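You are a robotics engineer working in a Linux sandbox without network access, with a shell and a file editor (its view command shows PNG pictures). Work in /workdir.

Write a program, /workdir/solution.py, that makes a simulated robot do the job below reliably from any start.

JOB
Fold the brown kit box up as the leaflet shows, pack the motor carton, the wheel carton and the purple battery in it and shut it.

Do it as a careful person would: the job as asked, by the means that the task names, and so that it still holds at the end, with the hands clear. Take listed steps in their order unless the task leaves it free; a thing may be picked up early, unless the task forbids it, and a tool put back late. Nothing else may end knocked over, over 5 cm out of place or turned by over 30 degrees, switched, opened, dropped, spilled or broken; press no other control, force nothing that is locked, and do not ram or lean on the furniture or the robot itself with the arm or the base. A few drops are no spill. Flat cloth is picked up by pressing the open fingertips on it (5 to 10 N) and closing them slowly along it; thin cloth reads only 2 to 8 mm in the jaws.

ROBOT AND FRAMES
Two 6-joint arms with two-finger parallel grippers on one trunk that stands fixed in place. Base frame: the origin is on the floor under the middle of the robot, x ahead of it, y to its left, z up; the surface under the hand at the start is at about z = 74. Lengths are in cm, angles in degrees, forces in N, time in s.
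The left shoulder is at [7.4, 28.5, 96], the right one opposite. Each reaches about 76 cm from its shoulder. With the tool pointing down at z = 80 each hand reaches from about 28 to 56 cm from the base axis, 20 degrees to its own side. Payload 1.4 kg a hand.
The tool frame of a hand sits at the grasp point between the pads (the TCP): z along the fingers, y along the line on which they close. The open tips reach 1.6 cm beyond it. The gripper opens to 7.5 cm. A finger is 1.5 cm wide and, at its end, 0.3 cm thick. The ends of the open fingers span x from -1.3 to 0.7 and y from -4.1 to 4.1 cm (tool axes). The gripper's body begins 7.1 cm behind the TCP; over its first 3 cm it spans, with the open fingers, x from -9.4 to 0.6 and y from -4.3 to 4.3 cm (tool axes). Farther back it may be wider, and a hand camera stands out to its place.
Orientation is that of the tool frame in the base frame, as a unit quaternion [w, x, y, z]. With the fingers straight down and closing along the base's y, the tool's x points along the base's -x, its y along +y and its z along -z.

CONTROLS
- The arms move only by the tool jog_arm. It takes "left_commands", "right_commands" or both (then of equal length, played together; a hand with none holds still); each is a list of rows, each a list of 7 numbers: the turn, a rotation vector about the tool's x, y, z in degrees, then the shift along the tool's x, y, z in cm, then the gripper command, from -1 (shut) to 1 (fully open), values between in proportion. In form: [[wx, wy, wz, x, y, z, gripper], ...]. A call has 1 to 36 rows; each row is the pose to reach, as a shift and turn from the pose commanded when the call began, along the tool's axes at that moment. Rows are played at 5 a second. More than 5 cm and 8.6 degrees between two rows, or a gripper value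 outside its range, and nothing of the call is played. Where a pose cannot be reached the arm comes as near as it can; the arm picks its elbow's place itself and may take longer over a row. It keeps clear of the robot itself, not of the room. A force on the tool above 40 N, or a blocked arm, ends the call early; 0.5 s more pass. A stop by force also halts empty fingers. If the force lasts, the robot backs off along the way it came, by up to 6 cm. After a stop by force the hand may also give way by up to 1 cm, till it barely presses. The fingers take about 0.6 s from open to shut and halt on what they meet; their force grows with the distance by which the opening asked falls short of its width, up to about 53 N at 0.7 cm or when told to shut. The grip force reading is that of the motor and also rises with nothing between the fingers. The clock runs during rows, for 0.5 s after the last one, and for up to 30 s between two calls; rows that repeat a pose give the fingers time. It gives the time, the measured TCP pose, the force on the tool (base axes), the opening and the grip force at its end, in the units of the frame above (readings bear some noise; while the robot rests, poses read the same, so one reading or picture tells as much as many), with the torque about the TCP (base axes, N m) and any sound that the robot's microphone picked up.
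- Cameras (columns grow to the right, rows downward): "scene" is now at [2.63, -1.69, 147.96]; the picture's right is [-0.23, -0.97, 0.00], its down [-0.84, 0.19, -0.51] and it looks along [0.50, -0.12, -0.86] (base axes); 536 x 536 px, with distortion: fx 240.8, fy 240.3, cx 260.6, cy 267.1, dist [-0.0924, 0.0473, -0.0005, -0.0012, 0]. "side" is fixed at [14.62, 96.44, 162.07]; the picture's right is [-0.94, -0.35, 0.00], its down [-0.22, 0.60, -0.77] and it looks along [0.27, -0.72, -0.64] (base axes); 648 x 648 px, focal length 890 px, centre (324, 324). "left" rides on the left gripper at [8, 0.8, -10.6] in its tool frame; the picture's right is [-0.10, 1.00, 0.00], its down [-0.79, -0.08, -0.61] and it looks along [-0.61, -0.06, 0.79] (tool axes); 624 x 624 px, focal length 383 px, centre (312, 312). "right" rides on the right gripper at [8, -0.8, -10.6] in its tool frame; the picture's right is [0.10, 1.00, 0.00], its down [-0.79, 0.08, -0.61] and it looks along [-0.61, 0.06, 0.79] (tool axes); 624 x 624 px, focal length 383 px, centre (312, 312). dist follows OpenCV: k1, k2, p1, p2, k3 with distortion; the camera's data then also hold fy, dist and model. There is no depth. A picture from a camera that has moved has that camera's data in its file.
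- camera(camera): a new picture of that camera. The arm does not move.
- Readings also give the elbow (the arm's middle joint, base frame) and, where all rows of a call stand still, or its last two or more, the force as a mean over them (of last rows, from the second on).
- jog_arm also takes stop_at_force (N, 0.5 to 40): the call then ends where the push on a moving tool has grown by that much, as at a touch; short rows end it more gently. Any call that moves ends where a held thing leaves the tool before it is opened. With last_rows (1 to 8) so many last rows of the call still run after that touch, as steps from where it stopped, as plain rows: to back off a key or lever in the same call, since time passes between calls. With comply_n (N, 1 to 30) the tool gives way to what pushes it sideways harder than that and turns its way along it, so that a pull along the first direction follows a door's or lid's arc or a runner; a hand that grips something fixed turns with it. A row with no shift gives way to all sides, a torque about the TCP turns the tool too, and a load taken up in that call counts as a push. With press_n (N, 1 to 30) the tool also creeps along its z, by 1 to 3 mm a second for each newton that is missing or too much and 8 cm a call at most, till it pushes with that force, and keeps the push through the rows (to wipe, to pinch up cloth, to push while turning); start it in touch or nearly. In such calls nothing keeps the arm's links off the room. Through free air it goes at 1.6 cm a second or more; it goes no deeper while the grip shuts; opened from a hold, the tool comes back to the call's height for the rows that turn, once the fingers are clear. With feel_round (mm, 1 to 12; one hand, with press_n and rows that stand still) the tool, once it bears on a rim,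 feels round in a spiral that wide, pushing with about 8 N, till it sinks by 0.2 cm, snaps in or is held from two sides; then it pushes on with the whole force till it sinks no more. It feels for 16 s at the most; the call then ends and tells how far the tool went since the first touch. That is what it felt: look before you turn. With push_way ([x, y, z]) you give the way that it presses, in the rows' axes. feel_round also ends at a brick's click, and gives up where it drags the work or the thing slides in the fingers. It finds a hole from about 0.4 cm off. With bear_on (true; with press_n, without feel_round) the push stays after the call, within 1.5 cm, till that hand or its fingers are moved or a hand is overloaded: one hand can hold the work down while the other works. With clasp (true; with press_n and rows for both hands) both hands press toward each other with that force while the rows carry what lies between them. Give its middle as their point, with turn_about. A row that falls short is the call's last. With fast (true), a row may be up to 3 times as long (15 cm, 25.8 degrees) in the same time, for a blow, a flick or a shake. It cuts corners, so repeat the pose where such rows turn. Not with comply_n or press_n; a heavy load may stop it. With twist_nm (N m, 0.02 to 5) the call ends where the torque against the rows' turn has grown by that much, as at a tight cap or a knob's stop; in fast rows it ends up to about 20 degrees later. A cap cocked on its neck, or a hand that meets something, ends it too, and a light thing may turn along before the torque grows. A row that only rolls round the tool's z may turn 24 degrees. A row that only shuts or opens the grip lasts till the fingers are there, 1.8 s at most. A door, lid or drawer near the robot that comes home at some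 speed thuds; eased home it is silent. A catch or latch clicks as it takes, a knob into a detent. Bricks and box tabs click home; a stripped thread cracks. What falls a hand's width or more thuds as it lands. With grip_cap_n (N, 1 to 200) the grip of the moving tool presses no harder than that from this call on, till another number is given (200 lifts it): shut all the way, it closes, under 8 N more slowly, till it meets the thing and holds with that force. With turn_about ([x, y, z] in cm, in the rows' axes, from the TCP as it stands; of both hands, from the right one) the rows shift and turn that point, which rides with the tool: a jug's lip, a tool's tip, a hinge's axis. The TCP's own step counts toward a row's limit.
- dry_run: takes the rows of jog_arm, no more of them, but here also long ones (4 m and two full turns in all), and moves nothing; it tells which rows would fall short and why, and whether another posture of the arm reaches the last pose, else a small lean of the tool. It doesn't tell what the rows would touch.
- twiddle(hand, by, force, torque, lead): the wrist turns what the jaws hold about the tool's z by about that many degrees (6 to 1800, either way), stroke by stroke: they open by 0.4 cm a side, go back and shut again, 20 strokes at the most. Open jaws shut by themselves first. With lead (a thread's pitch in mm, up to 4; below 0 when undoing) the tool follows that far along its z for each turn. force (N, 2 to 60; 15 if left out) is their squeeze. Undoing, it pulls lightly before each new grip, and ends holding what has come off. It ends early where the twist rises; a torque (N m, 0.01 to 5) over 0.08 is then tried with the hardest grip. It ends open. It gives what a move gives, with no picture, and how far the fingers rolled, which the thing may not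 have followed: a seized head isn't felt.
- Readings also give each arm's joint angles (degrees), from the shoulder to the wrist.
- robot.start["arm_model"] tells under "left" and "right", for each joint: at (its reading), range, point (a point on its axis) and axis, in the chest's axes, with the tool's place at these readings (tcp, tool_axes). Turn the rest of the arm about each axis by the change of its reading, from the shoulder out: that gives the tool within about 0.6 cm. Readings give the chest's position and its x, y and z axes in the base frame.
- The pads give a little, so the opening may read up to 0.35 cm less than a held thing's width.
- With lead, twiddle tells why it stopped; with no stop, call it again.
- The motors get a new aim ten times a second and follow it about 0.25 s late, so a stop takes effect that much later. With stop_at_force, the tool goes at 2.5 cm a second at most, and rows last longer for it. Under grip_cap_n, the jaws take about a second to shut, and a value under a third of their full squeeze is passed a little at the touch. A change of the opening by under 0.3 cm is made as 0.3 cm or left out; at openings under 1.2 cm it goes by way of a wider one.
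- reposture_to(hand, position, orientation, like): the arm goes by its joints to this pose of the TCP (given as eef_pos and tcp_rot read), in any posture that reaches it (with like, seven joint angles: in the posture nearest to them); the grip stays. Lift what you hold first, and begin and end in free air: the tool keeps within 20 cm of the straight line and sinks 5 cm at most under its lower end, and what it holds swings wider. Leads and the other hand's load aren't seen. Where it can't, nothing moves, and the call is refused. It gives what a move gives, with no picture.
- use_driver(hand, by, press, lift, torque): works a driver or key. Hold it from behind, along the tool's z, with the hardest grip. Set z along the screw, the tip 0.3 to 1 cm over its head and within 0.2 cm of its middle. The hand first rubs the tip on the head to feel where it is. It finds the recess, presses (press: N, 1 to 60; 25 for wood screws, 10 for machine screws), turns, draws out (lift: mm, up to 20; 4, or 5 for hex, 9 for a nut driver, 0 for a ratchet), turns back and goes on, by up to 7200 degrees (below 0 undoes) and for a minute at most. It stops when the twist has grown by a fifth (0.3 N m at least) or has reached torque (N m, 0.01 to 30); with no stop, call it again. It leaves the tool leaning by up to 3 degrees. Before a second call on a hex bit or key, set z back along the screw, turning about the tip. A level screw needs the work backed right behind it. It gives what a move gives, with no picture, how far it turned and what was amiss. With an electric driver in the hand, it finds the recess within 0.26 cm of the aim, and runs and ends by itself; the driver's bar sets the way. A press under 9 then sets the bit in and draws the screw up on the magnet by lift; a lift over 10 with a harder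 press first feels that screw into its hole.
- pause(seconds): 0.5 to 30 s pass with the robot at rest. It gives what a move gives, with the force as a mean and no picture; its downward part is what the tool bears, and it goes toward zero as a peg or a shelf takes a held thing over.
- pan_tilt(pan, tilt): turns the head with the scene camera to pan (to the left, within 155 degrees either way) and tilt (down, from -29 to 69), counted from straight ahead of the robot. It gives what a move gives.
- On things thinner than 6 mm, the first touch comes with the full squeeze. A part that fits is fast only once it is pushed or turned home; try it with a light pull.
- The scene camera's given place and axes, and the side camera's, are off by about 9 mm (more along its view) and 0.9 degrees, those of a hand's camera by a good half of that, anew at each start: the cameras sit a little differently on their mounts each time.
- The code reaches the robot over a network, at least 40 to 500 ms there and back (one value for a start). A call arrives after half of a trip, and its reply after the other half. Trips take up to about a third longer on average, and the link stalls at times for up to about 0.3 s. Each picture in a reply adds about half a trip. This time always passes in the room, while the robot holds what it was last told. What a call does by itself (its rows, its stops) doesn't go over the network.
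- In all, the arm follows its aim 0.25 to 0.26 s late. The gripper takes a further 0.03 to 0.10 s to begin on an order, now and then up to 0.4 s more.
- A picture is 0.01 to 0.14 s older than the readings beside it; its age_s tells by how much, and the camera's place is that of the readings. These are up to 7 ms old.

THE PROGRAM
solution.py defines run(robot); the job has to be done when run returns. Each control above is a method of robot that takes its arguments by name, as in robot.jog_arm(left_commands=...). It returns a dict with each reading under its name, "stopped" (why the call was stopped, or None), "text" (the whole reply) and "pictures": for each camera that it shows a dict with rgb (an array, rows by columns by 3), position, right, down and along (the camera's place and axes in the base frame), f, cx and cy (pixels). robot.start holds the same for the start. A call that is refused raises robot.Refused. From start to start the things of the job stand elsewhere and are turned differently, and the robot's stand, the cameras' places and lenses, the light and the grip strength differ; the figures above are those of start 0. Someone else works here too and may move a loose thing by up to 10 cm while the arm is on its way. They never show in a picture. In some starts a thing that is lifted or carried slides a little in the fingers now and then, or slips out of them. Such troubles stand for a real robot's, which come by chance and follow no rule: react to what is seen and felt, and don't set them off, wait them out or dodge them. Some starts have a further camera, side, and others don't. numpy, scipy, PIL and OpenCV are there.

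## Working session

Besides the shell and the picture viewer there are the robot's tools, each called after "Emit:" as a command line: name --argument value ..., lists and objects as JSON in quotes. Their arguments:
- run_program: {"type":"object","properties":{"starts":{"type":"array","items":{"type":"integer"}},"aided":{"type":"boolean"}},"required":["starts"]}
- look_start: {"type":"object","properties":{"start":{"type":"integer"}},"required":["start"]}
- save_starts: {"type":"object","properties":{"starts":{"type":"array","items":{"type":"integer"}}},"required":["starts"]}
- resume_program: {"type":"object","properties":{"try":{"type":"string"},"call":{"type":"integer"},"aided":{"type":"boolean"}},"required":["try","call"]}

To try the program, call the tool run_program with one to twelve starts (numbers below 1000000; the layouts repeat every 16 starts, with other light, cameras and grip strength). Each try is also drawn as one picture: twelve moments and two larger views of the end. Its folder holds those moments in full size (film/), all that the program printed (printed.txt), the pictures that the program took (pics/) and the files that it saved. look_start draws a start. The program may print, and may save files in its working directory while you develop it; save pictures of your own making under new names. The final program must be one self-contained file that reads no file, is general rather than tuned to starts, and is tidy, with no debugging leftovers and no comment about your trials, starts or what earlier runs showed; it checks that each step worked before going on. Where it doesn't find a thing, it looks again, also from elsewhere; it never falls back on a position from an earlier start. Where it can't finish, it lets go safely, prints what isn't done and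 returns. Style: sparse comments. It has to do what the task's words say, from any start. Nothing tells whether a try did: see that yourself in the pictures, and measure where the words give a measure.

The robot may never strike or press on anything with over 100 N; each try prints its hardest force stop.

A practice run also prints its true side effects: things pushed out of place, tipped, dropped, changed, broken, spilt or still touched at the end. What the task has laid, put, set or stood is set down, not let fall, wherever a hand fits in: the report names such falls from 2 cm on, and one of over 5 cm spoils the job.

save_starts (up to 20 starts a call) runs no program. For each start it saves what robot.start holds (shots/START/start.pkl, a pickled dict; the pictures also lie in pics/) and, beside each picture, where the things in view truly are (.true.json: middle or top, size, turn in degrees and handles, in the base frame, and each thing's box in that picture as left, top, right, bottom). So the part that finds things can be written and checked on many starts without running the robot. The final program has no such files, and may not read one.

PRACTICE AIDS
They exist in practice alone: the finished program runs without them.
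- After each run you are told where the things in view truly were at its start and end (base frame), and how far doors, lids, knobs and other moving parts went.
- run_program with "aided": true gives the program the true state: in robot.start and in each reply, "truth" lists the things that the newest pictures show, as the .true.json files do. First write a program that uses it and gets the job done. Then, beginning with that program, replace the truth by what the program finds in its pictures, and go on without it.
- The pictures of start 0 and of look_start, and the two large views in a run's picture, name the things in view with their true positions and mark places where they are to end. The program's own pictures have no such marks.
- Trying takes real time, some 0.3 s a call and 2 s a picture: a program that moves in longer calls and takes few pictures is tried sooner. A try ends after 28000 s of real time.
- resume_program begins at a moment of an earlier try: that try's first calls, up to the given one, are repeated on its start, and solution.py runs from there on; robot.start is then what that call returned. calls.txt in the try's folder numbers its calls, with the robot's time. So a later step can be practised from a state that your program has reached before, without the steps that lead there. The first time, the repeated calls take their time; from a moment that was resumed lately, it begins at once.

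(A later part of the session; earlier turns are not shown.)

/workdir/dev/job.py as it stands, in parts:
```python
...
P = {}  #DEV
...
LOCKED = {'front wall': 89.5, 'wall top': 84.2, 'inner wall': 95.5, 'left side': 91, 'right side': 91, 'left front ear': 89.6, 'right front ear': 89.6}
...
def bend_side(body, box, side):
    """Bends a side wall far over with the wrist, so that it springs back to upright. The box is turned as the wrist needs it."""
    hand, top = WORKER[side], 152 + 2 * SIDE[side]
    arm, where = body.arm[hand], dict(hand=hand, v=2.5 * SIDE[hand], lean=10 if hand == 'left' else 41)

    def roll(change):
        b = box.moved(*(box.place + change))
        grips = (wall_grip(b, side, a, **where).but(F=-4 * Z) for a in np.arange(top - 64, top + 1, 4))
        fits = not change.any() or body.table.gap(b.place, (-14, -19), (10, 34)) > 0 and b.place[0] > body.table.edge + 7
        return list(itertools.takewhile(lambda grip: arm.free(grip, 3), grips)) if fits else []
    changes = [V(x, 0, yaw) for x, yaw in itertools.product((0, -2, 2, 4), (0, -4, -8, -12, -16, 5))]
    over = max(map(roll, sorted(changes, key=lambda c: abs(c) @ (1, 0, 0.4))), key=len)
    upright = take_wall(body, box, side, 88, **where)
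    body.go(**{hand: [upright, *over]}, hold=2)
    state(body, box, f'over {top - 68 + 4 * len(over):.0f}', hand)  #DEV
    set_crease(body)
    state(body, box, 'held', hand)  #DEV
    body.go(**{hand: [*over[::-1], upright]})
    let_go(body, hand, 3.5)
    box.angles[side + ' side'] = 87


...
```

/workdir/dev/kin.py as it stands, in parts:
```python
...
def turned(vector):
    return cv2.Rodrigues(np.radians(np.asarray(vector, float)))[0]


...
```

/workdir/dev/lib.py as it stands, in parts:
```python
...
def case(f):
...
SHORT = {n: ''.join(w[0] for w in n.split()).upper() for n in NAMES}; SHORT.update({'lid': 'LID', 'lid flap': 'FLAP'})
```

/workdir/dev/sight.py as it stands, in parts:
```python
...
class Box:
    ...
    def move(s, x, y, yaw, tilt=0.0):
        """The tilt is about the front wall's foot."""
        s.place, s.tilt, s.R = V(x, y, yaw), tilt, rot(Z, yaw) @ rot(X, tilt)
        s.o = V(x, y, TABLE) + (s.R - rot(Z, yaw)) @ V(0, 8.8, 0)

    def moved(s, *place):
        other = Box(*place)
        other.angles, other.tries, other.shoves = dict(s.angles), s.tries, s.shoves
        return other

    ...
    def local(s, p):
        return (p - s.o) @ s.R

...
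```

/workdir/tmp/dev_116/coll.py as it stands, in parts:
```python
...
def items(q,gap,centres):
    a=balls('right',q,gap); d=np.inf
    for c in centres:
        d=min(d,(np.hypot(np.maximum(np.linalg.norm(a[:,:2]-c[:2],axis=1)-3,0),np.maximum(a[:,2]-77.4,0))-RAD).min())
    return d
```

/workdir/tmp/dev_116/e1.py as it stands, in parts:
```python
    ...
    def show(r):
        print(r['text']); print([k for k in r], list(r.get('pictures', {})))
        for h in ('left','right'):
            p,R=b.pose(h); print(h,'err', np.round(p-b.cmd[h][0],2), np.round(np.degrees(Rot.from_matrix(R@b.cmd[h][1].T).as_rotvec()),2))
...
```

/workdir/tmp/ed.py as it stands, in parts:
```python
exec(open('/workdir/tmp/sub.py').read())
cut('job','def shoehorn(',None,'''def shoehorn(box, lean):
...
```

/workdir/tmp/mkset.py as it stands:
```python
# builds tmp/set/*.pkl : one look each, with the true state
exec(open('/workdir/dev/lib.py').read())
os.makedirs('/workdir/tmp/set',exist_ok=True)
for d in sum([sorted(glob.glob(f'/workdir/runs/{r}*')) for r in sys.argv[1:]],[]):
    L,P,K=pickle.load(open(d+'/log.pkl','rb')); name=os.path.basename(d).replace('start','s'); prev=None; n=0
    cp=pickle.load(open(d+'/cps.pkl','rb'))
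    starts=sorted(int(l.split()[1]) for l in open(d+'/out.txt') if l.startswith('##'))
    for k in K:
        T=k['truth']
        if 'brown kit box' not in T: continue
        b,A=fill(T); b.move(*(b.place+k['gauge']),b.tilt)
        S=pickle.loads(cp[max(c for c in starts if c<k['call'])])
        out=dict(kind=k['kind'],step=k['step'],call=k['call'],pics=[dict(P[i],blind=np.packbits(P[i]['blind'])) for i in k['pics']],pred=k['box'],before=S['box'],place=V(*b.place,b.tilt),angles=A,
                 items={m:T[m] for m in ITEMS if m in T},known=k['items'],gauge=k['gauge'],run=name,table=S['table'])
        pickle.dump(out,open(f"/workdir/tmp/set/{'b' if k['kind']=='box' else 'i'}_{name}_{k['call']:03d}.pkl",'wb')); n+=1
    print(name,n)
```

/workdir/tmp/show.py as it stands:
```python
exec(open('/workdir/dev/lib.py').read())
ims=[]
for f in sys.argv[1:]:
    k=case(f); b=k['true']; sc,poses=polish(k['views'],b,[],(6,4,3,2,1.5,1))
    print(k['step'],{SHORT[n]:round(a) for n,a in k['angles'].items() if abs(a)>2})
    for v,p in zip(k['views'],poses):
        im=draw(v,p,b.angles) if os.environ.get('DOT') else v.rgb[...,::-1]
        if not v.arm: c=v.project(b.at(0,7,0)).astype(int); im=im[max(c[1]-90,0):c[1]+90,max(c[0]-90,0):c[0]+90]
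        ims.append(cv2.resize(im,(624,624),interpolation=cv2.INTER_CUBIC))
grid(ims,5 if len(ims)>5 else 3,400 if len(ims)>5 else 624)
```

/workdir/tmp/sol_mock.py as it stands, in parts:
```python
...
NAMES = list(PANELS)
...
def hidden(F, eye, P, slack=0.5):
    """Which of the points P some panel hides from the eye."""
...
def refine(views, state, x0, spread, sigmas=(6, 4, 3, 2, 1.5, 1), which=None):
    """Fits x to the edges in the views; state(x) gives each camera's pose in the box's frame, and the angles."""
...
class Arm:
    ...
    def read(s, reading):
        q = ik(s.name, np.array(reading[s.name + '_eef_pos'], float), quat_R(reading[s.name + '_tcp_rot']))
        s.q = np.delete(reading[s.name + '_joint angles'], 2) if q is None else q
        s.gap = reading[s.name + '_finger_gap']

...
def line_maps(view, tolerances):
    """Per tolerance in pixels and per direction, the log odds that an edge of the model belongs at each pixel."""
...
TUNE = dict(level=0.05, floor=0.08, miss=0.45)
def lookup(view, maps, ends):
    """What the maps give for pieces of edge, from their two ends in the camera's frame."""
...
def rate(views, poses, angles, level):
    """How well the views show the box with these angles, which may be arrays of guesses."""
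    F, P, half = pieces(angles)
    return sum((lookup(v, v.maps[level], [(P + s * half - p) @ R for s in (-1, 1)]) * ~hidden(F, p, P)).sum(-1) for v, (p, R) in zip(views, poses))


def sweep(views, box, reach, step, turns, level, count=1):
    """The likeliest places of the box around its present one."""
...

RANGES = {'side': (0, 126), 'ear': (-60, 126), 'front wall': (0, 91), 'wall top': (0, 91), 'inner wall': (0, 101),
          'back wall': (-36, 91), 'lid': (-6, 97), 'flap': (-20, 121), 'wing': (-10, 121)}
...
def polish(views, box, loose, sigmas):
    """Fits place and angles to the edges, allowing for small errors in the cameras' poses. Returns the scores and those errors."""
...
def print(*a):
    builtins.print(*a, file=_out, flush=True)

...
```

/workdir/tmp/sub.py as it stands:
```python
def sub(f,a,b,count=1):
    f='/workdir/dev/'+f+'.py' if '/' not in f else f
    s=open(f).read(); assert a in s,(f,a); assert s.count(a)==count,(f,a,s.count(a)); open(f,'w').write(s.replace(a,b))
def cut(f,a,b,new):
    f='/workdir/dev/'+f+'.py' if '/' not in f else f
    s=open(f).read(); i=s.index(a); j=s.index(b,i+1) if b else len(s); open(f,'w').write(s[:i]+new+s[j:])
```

View /workdir/tmp/a.png

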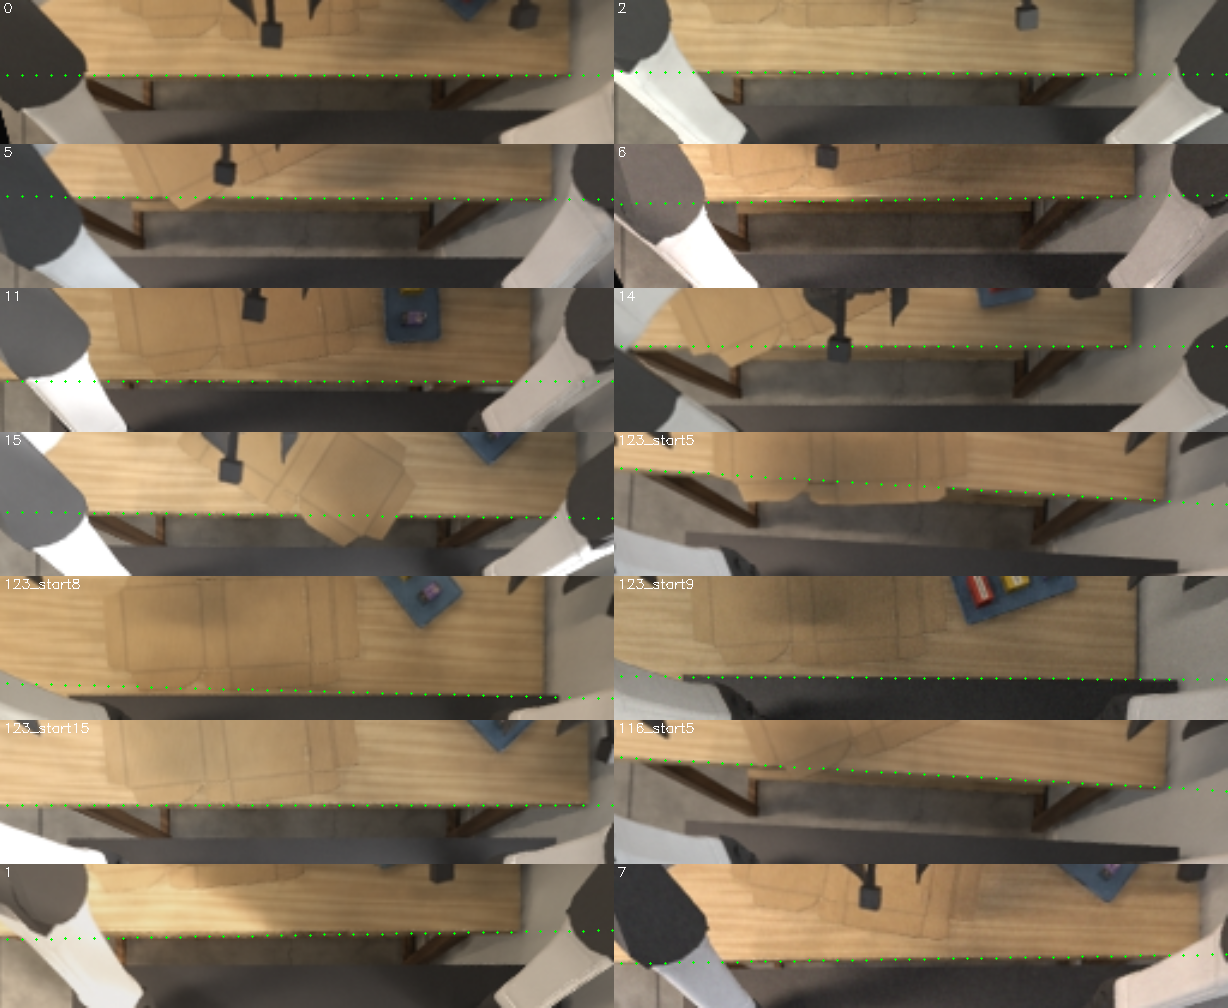

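```bash
cd /workdir && sed -i "s/S=pickle.loads(cp\[max(c for c in starts if c<k\['call'\])\])/S=pickle.loads(cp[max([c for c in starts if c<k['call']] or [min(cp)])])/" tmp/mkset.py && python3 tmp/mkset.py 122 123 124 125; ls tmp/set | grep 123_s15 | tr '\n' ' '; python3 tmp/show.py 123_s15_239 123_s15_362 123_s15_435 123_s15_500
```

```text
122_s11 1
123_s15 28
123_s5 14
123_s8 17
123_s9 23
124_s9 9
125_s9 13
b_123_s15_072.pkl b_123_s15_087.pkl b_123_s15_102.pkl b_123_s15_115.pkl b_123_s15_133.pkl b_123_s15_153.pkl b_123_s15_168.pkl b_123_s15_181.pkl b_123_s15_199.pkl b_123_s15_219.pkl b_123_s15_239.pkl b_123_s15_259.pkl b_123_s15_279.pkl b_123_s15_299.pkl b_123_s15_318.pkl b_123_s15_340.pkl b_123_s15_362.pkl b_123_s15_380.pkl b_123_s15_397.pkl b_123_s15_416.pkl b_123_s15_435.pkl b_123_s15_451.pkl b_123_s15_467.pkl b_123_s15_482.pkl b_123_s15_500.pkl i_123_s15_437.pkl i_123_s15_453.pkl i_123_s15_469.pkl fold front ear right {'LS': 89, 'LFE': 91, 'LBE': -14, 'RS': 90, 'RFE': 92}
fold wing right {'FW': 89, 'WT': 83, 'IW': 96, 'BW': 35, 'LS': 89, 'LFE': 90, 'LBE': 91, 'LLW': 58, 'RS': 90, 'RFE': 90, 'RBE': 92, 'RLW': 52}
fold flap {'FW': 89, 'WT': 83, 'IW': 96, 'BW': 36, 'LID': 3, 'FLAP': 74, 'LS': 89, 'LFE': 90, 'LBE': 90, 'LLW': 94, 'RS': 90, 'RFE': 90, 'RBE': 92, 'RLW': 94}
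shut lid {'FW': 89, 'WT': 83, 'IW': 96, 'BW': 88, 'LID': 94, 'FLAP': 86, 'LS': 90, 'LFE': 90, 'LBE': 90, 'LLW': 94, 'RS': 89, 'RFE': 90, 'RBE': 90, 'RLW': 94}
```

View /workdir/tmp/a.png

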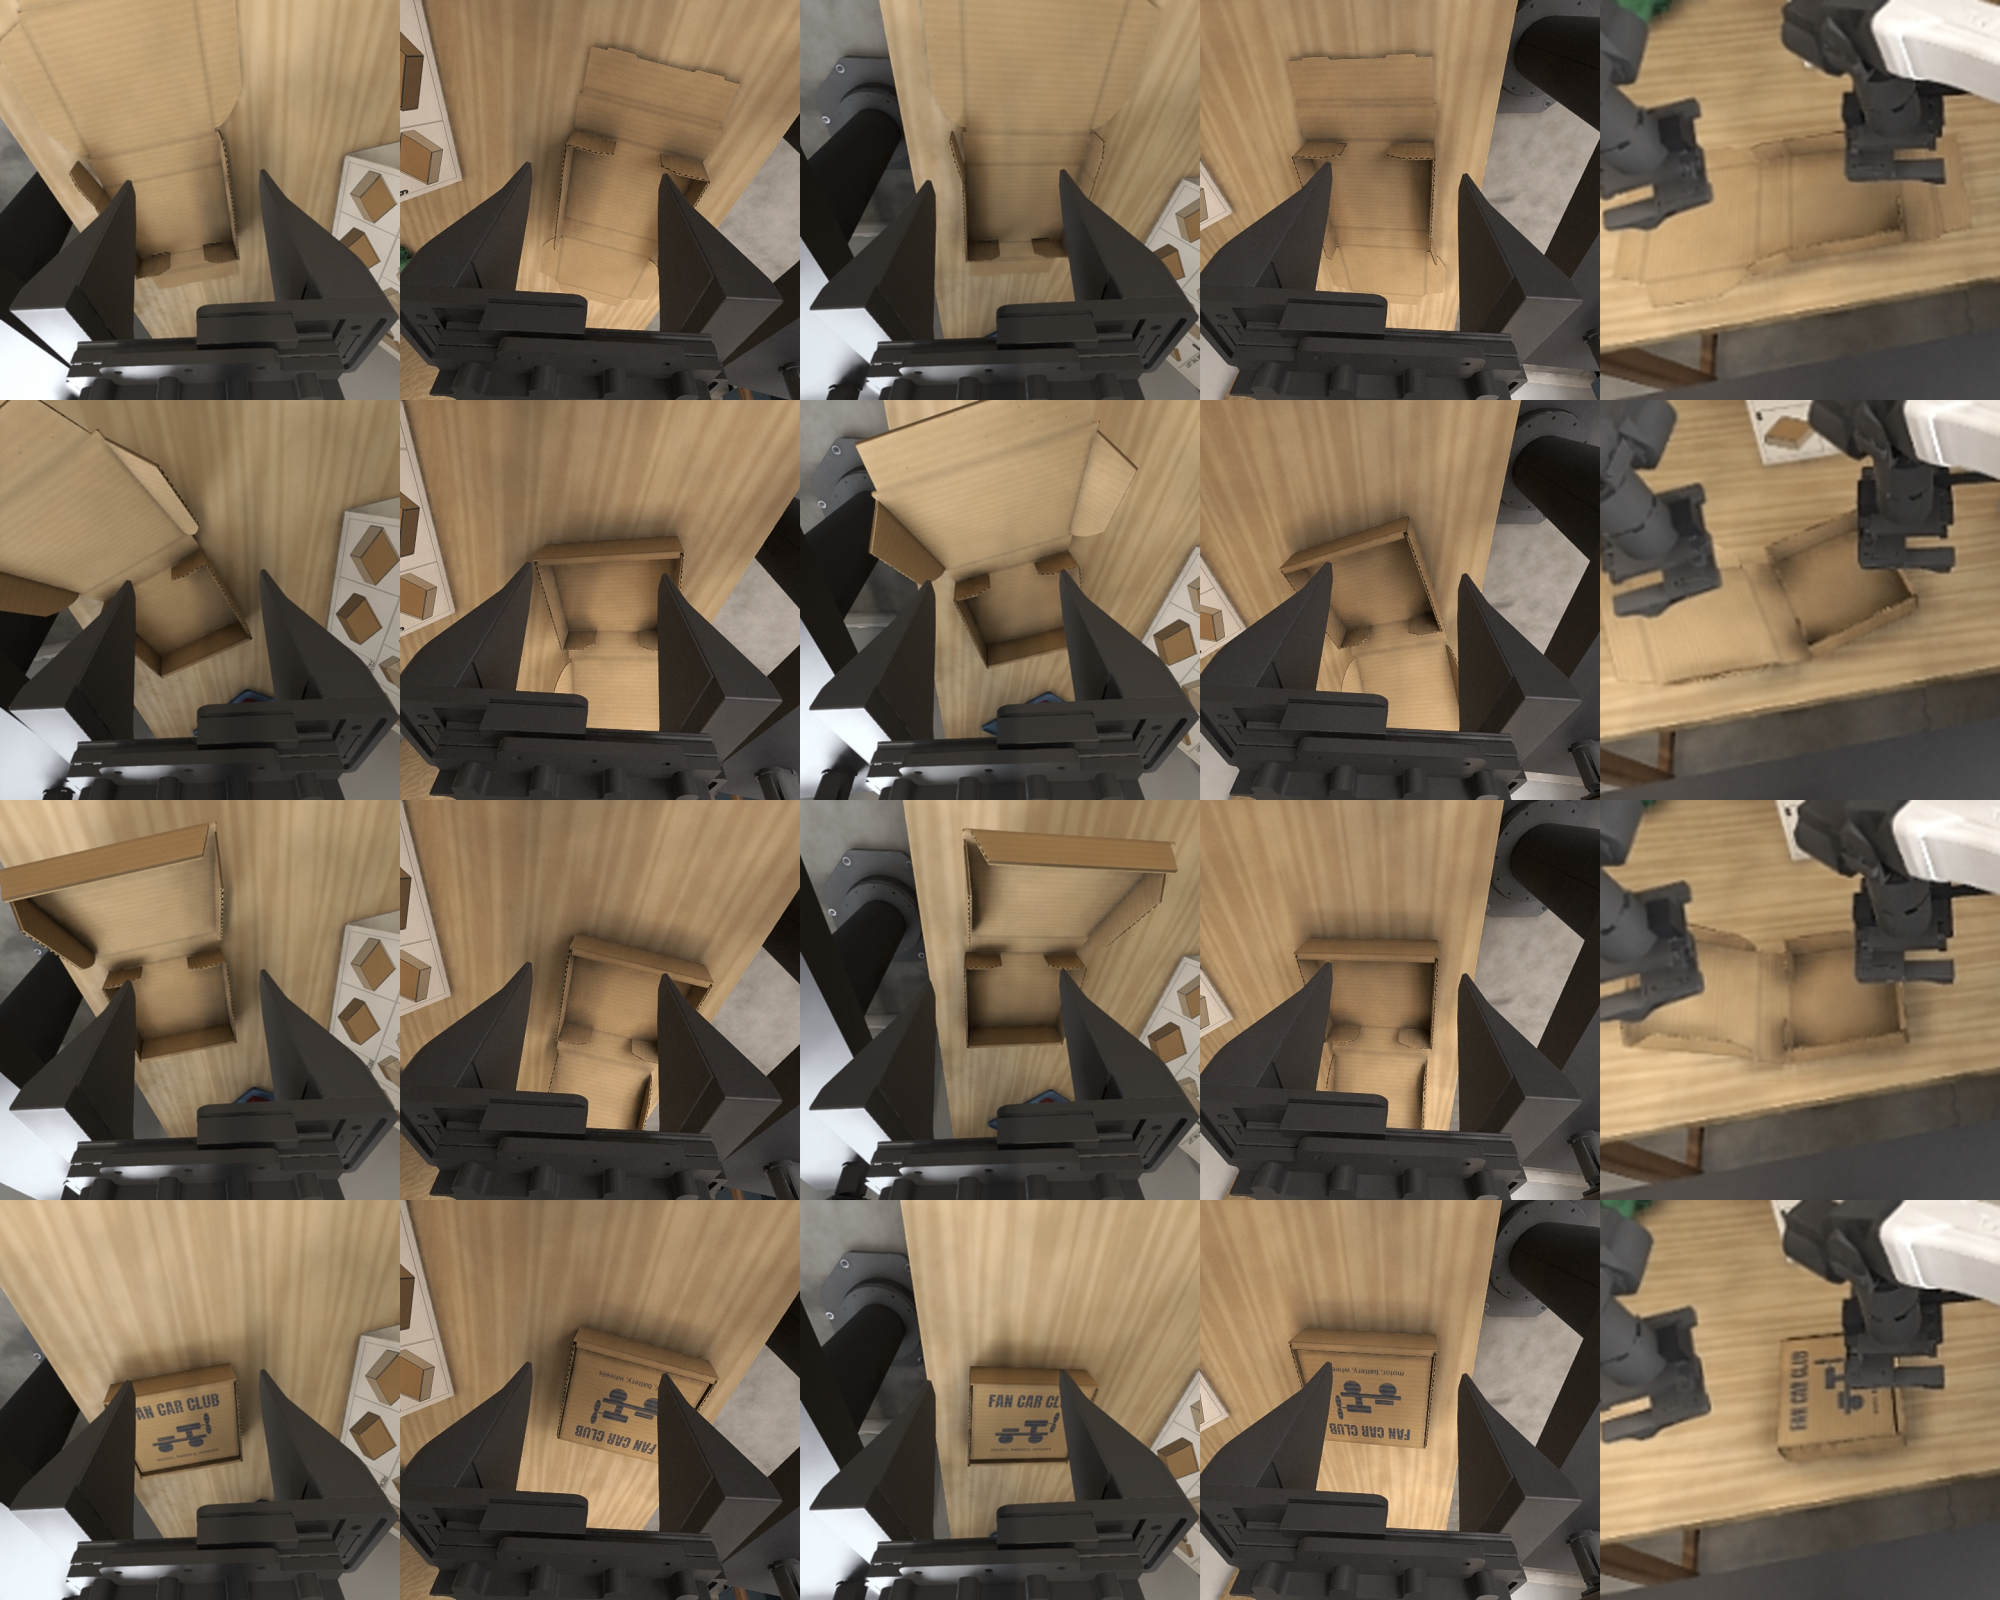

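```bash
cd /workdir && cat > tmp/scan.py <<'E'
import os; os.environ['OMP_NUM_THREADS']=os.environ['OPENBLAS_NUM_THREADS']='1'
exec(open('/workdir/dev/lib.py').read()); cv2.setNumThreads(1)
from multiprocessing import Pool
R2={'side': (0, 126), 'ear': (-56, 126), 'front wall': (0, 91), 'wall top': (0, 91), 'inner wall': (0, 101),'back wall': (-10, 91), 'lid': (-20, 97), 'flap': (-56, 121), 'wing': (-10, 121)}
R2={n: next(r for k, r in R2.items() if n.endswith(k)) for n in NAMES[1:]}
def one(f):
    k=case(f); b=k['true']; V_=k['views']
    if b.tilt: return None
    sc,poses=polish(V_,b,[],(6,4,3,2,1.5,1))
    for v in V_: v.maps=line_maps(v,v.tolerances)
    out={}
    for n in k['angles']:
        if b.angles['inner wall']>85 and n in LOCKED: continue
        a=np.r_[np.arange(*R2[n],3),b.angles[n]]
        out[n]=(a,[rate(V_,poses,{**b.angles,n:a},l) for l in (1,)])
    return os.path.basename(f)[2:-4],k['step'],out
if __name__=='__main__':
    t=time.time(); fs=sorted(glob.glob('/workdir/tmp/set/b_*'))[::int(sys.argv[1])]
    with Pool(2) as p: res=[r for r in p.map(one,fs,1) if r]
    pickle.dump(res,open('/workdir/tmp/scan.pkl','wb')); print(len(res),time.time()-t)
    for n in NAMES[1:]:
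        rows=[(f,o[n]) for f,s,o in res if n in o]; bad=[]; m=[]
        for f,(a,c) in rows:
            c=c[0]; near=abs(a-a[-1])<=8; far=abs(a-a[-1])>14; d=c[near].max()-c[far].max(); m.append(d)
            if d<0: bad.append(f'{f}:{a[-1]:.0f}>{a[far][c[far].argmax()]:.0f}({d:.1f})')
        print(SHORT[n],len(rows),np.percentile(m,[0,5,25,50]).round(1),len(bad),' '.join(bad[:5]))
E
python3 tmp/scan.py 2
```

```text
84 209.84490656852722
FW 46 [36.2 46.5 66.7 75.3] 0 
WT 46 [ 4.  10.  21.  25.4] 0 
IW 46 [ 3.7  9.  18.4 21.1] 0 
BW 84 [ 57.2  95.8 155.2 191.8] 0 
LID 84 [ 30.2  56.8  95.3 109. ] 0 
FLAP 81 [-15.7 -11.5  -6.2  -4.3] 65 116_s11_041:0>-29(-4.7) 116_s11_069:0>-29(-8.1) 116_s11_107:0>-29(-4.2) 116_s11_138:0>-29(-4.5) 116_s11_168:0>-29(-5.3)
LS 46 [ 5.5  7.9 15.1 24.7] 0 
LFE 46 [ 3.9  6.5  9.2 10.9] 0 
LBE 83 [-2.8  2.2  8.4 11.1] 2 119_s11_525:90>-2(-2.8) 123_s15_500:90>67(-2.3)
LLW 84 [-6.3 -3.4  4.   6.5] 11 116_s5_060:0>23(-3.3) 116_s5_090:0>29(-3.4) 116_s5_122:0>23(-0.7) 116_s5_190:1>23(-6.3) 123_s5_068:0>29(-3.3)
RS 46 [ 6.8  8.6 37.4 41.4] 0 
RFE 46 [-1.2 10.5 13.8 16.2] 1 116_s5_157:-25>-8(-1.2)
RBE 83 [-1.3  3.5 11.3 13.7] 1 123_s15_500:90>70(-1.3)
RLW 81 [-6.6  0.2  1.9  4.6] 4 116_s9_143:0>17(-0.8) 119_s11_525:94>74(-4.6) 119_s11_563:93>74(-4.7) 123_s15_500:94>71(-6.6)
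```

```bash
cd /workdir && cat > tmp/p1.py <<'E'
exec(open('/workdir/tmp/sub.py').read())
sub('look','''    return sum((lookup(v, v.maps[level], [(P + s * half - p) @ R for s in (-1, 1)]) * ~hidden(F, p, P)).sum(-1) for v, (p, R) in zip(views, poses))
''','''    fit = sum((lookup(v, v.maps[level], [(P + s * half - p) @ R for s in (-1, 1)]) * ~hidden(F, p, P)).sum(-1) for v, (p, R) in zip(views, poses))
    return fit + 20 * np.minimum(P[..., 2].min(-1) + 0.5, 0)
''')
cut('look',"RANGES = {'side'",None,'''RANGES = {'side': (0, 126), 'ear': (-56, 126), 'front wall': (0, 91), 'wall top': (0, 91), 'inner wall': (0, 101),
          'back wall': (-8, 91), 'lid': (-20, 97), 'flap': (-56, 121), 'wing': (-8, 121)}
RANGES = {n: next(r for k, r in RANGES.items() if n.endswith(k)) for n in NAMES[1:]}


def seen_from(views, box):
    return [(box.local(v.p), box.R.T @ v.R) for v in views]


def surprise(expected, angles):
    """The cost of angles that lie far from all that are expected."""
    values, weight = expected
    return weight * np.log1p((np.abs(np.subtract.outer(angles, values)).min(-1) / 7) ** 2)


def bend(views, box, expected, level):
    """Tries each crease over its whole range, and chained ones in pairs; an angle that is not expected has to show clearly."""
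    poses = seen_from(views, box)
    pairs = [p for p in (('back wall', 'lid'), ('front wall', 'wall top'), ('wall top', 'inner wall')) if p[0] in expected and not level]
    for names in pairs + [(n,) for n in expected]:
        axes = [np.arange(*RANGES[n], 6 if len(names) == 2 else 4 - level) for n in names]
        if len(names) == 2:
            axes = [a[surprise(expected[n], a) < 5.6] for a, n in zip(axes, names)]
        guesses = dict(zip(names, (g.ravel() for g in np.meshgrid(*(np.r_[a, box.angles[n]] for a, n in zip(axes, names))))))
        fit = rate(views, poses, {**box.angles, **guesses}, level) - sum(surprise(expected[n], a) for n, a in guesses.items())
        box.angles.update({n: a[fit.argmax()] for n, a in guesses.items()})


def polish(views, box, loose, sigmas):
    """Fits place and angles to the edges, allowing for small errors in the cameras' poses. Returns the scores and those poses."""
    n = 3 + len(loose)

    def state(x):
        b = box.moved(*x[:3], box.tilt)
        return ([(p + d[:3], R @ turned(d[3:])) for (p, R), d in zip(seen_from(views, b), x[n:].reshape(-1, 6))],
                {**box.angles, **dict(zip(loose, x[3:]))})
    x = np.r_[box.place, [box.angles[k] for k in loose], np.zeros(6 * len(views))]
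    spread = np.concatenate([(1, 1, 3), [TUNE['spread']] * len(loose), *[np.repeat(v.error, 3) for v in views]])
    x, info, _, scores = refine(views, state, x, spread, sigmas)
    box.move(*x[:3], box.tilt)
    box.angles.update(zip(loose, x[3:]))
    return scores, state(x)[0]


TUNE.update(spread=3, worked=1.5, idle=4.5, trouble=2.5)


def perceive(views, box, expected, reach=12, turn=15):
    """The state of the box that fits the views best, searched for around the given one, and how well its edges show."""
    for v in views:
        v.maps = line_maps(v, v.tolerances)
    found = []
    for place in sweep(views, box, reach, 1.0, np.arange(-turn, turn + 1, 3), 0, 2):
        b = box.moved(*place)
        b.move(*sweep(views, b, 1.5, 0.5, np.arange(-3, 3.1, 1.5), 0)[0])
        bend(views, b, expected, 0)
        b.move(*sweep(views, b, 0.75, 0.25, np.arange(-2, 2.1, 1), 1)[0])
        found.append((rate(views, seen_from(views, b), b.angles, 1) - sum(surprise(e, b.angles[n]) for n, e in expected.items()), len(found), b))
    b = max(found)[2]
    bend(views, b, expected, 1)
    scores, poses = polish(views, b, list(expected), (4, 3, 2, 1.5, 1))
    return b, np.concatenate(scores).mean()


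def expectations(box, before, trouble):
    """For each crease that can move: its angles before and after the step, and how much it takes to believe another."""
    loose = [n for n in box.angles if n not in LOCKED or before['inner wall'] < 85]
    return {n: ((before[n], box.angles[n]), TUNE['worked'] if before[n] != box.angles[n] else TUNE['trouble'] if trouble else TUNE['idle']) for n in loose}
''')
sub('job',"    box.angles[side + ' side'] = 87\n","    box.angles.update({side + ' side': 88, side + ' front ear': -15, side + ' back ear': -15 if side == 'left' else -4})\n")
E
python3 tmp/p1.py; cat > tmp/ev.py <<'E'
import os; os.environ['OMP_NUM_THREADS']=os.environ['OPENBLAS_NUM_THREADS']='1'
exec(open('/workdir/dev/lib.py').read()); cv2.setNumThreads(1)
from multiprocessing import Pool
exec(os.environ.get('T',''))
def one(f):
    k=case(f); t=k['true']; b=k['pred']; before=k['before'].angles
    if t.tilt: return None
    if k['step'].startswith('bend side') and b.angles[k['step'][10:]+' side']==87:
        s=k['step'][10:]; b.angles.update({s+' front ear':-15,s+' back ear':-15 if s=='left' else -4})
    b.move(*b.place); rng=np.random.default_rng(k['call'])
    if os.environ.get('SHIFT'): b.move(*(b.place+rng.uniform(-1,1,3)*(7,7,12)))
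    trouble=before==b.angles and not k['step'].startswith(('tow','drag','pack','move')) or bool(os.environ.get('TROUBLE'))
    if os.environ.get('TROUBLE'): b.angles=dict(before)
    t0=time.time(); r,q=perceive(k['views'],b,expectations(b,before,trouble)); t0=time.time()-t0
    polish(k['views'],t,[],(6,4,3,2,1.5,1))
    return os.path.basename(f)[2:-4],k['step'],r.place-t.place,{n:(a,r.angles[n]) for n,a in k['angles'].items() if not (before['inner wall']>85 and n in LOCKED)},q,t0
if __name__=='__main__':
    fs=sorted(glob.glob(f'/workdir/tmp/set/b_*{sys.argv[2] if len(sys.argv)>2 else ""}*'))[::int(sys.argv[1])]
    with Pool(2) as p: res=[r for r in p.map(one,fs,1) if r]
    pickle.dump(res,open('/workdir/tmp/ev.pkl','wb'))
    d=np.array([r[2] for r in res]); print(len(res),'time',np.mean([r[5] for r in res]).round(1),'pose max',abs(d).max(0),'quality',np.percentile([r[4] for r in res],[0,5,50]))
    for r in res:
        if (abs(r[2])>(.4,.4,1.2)).any() or r[4]<1.0: print('  POSE',r[0],r[1],r[2],round(r[4],2))
    for n in NAMES[1:]:
        rows=[(r[0],*r[3][n]) for r in res if n in r[3]]
        if not rows: continue
        e=np.array([r[2]-r[1] for r in rows])
        print(SHORT[n],len(e),'bias %.1f'%np.median(e),np.percentile(abs(e),[50,90,100]).round(1),' '.join(f'{f}:{a:.0f}>{b:.0f}' for f,a,b in sorted(rows,key=lambda r:-abs(r[2]-r[1]))[:5] if abs(a-b)>4))
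E
time python3 tmp/ev.py 1
```

```text
Still running in the background as job /tmp/bash_jobs.1000/b7dd83f59851 (pid 17866).
```

```bash
cat /tmp/bash_jobs.1000/b7dd83f59851/stdout | tail -220; cat /tmp/bash_jobs.1000/b7dd83f59851/stderr | tail
```

```text
166 time 7.6 pose max [0.2  0.5  0.34] quality [0.54 1.26 1.38]
  POSE 116_s11_265 raise back [0.02 0.42 0.1 ] 1.44
  POSE 116_s5_143 start near side [-0.1  -0.   -0.15] 0.76
  POSE 116_s5_157 raise side left [-0.04  0.02 -0.1 ] 0.54
  POSE 116_s5_176 bend side left [ 0.04 -0.    0.15] 0.62
  POSE 119_s11_525 shut lid [-0.17 -0.5  -0.08] 1.22
  POSE 122_s11_457  [ 0.12 -0.13  0.29] 0.8
FW 95 bias 3.5 [3.5 4.  5.6] 116_s11_168:0>6 123_s5_266:0>5 123_s5_206:1>5 123_s5_136:0>5 123_s5_121:1>5
WT 95 bias -3.7 [3.7 4.3 9. ] 123_s15_279:81>90 116_s9_119:1>-4 116_s9_080:-0>-5 116_s9_130:1>-4 123_s8_238:1>-4
IW 95 bias -1.5 [1.6 2.1 9.9] 116_s11_231:93>103 123_s9_322:98>103
BW 166 bias 0.3 [ 0.4  1.9 77.9] 122_s11_457:88>10 119_s11_525:50>2 119_s11_543:52>43 119_s11_563:48>41 124_s9_380:27>31
LID 166 bias -0.5 [ 0.6  3.2 92.7] 122_s11_457:94>1 119_s11_525:42>96 119_s11_543:53>63 119_s11_563:49>58 124_s9_380:1>-4
FLAP 160 bias 0.7 [  0.8   6.  130.2] 119_s11_583:90>-40 119_s11_429:82>-37 119_s11_543:-8>99 119_s11_525:68>122 116_s11_265:1>53
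LS 95 bias 1.2 [2.1 5.5 6.2] 123_s15_199:87>93 123_s9_302:88>94 116_s11_231:89>95 123_s9_282:89>95 123_s15_239:89>95
LFE 95 bias 0.5 [1.  1.7 2.4] 
LBE 164 bias -0.6 [ 0.9  2.8 13.7] 122_s11_457:89>76 119_s11_525:90>85 116_s11_243:90>85 116_s5_143:0>5 124_s9_345:92>87
LLW 166 bias 1.1 [ 1.2  5.5 10.6] 123_s5_055:0>-10 123_s5_171:0>-9 119_s11_525:96>88 119_s11_543:94>102 119_s11_409:96>104
RS 95 bias -1.2 [1.3 1.8 7.5] 116_s5_143:87>94
RFE 95 bias -0.0 [ 0.4  1.5 12.6] 116_s5_157:-25>-12 116_s5_176:-21>-14
RBE 164 bias -0.5 [0.7 2.8 6.7] 123_s15_397:92>86 123_s15_299:93>88 123_s15_380:92>87 123_s15_435:92>88 119_s11_563:89>85
RLW 162 bias 1.6 [ 1.8  3.7 11.9] 123_s15_500:94>82 119_s11_563:93>81 125_s9_545:95>83 119_s11_543:93>101 119_s11_525:94>101

real	11m12.083s
user	20m52.902s
sys	0m32.489s
```

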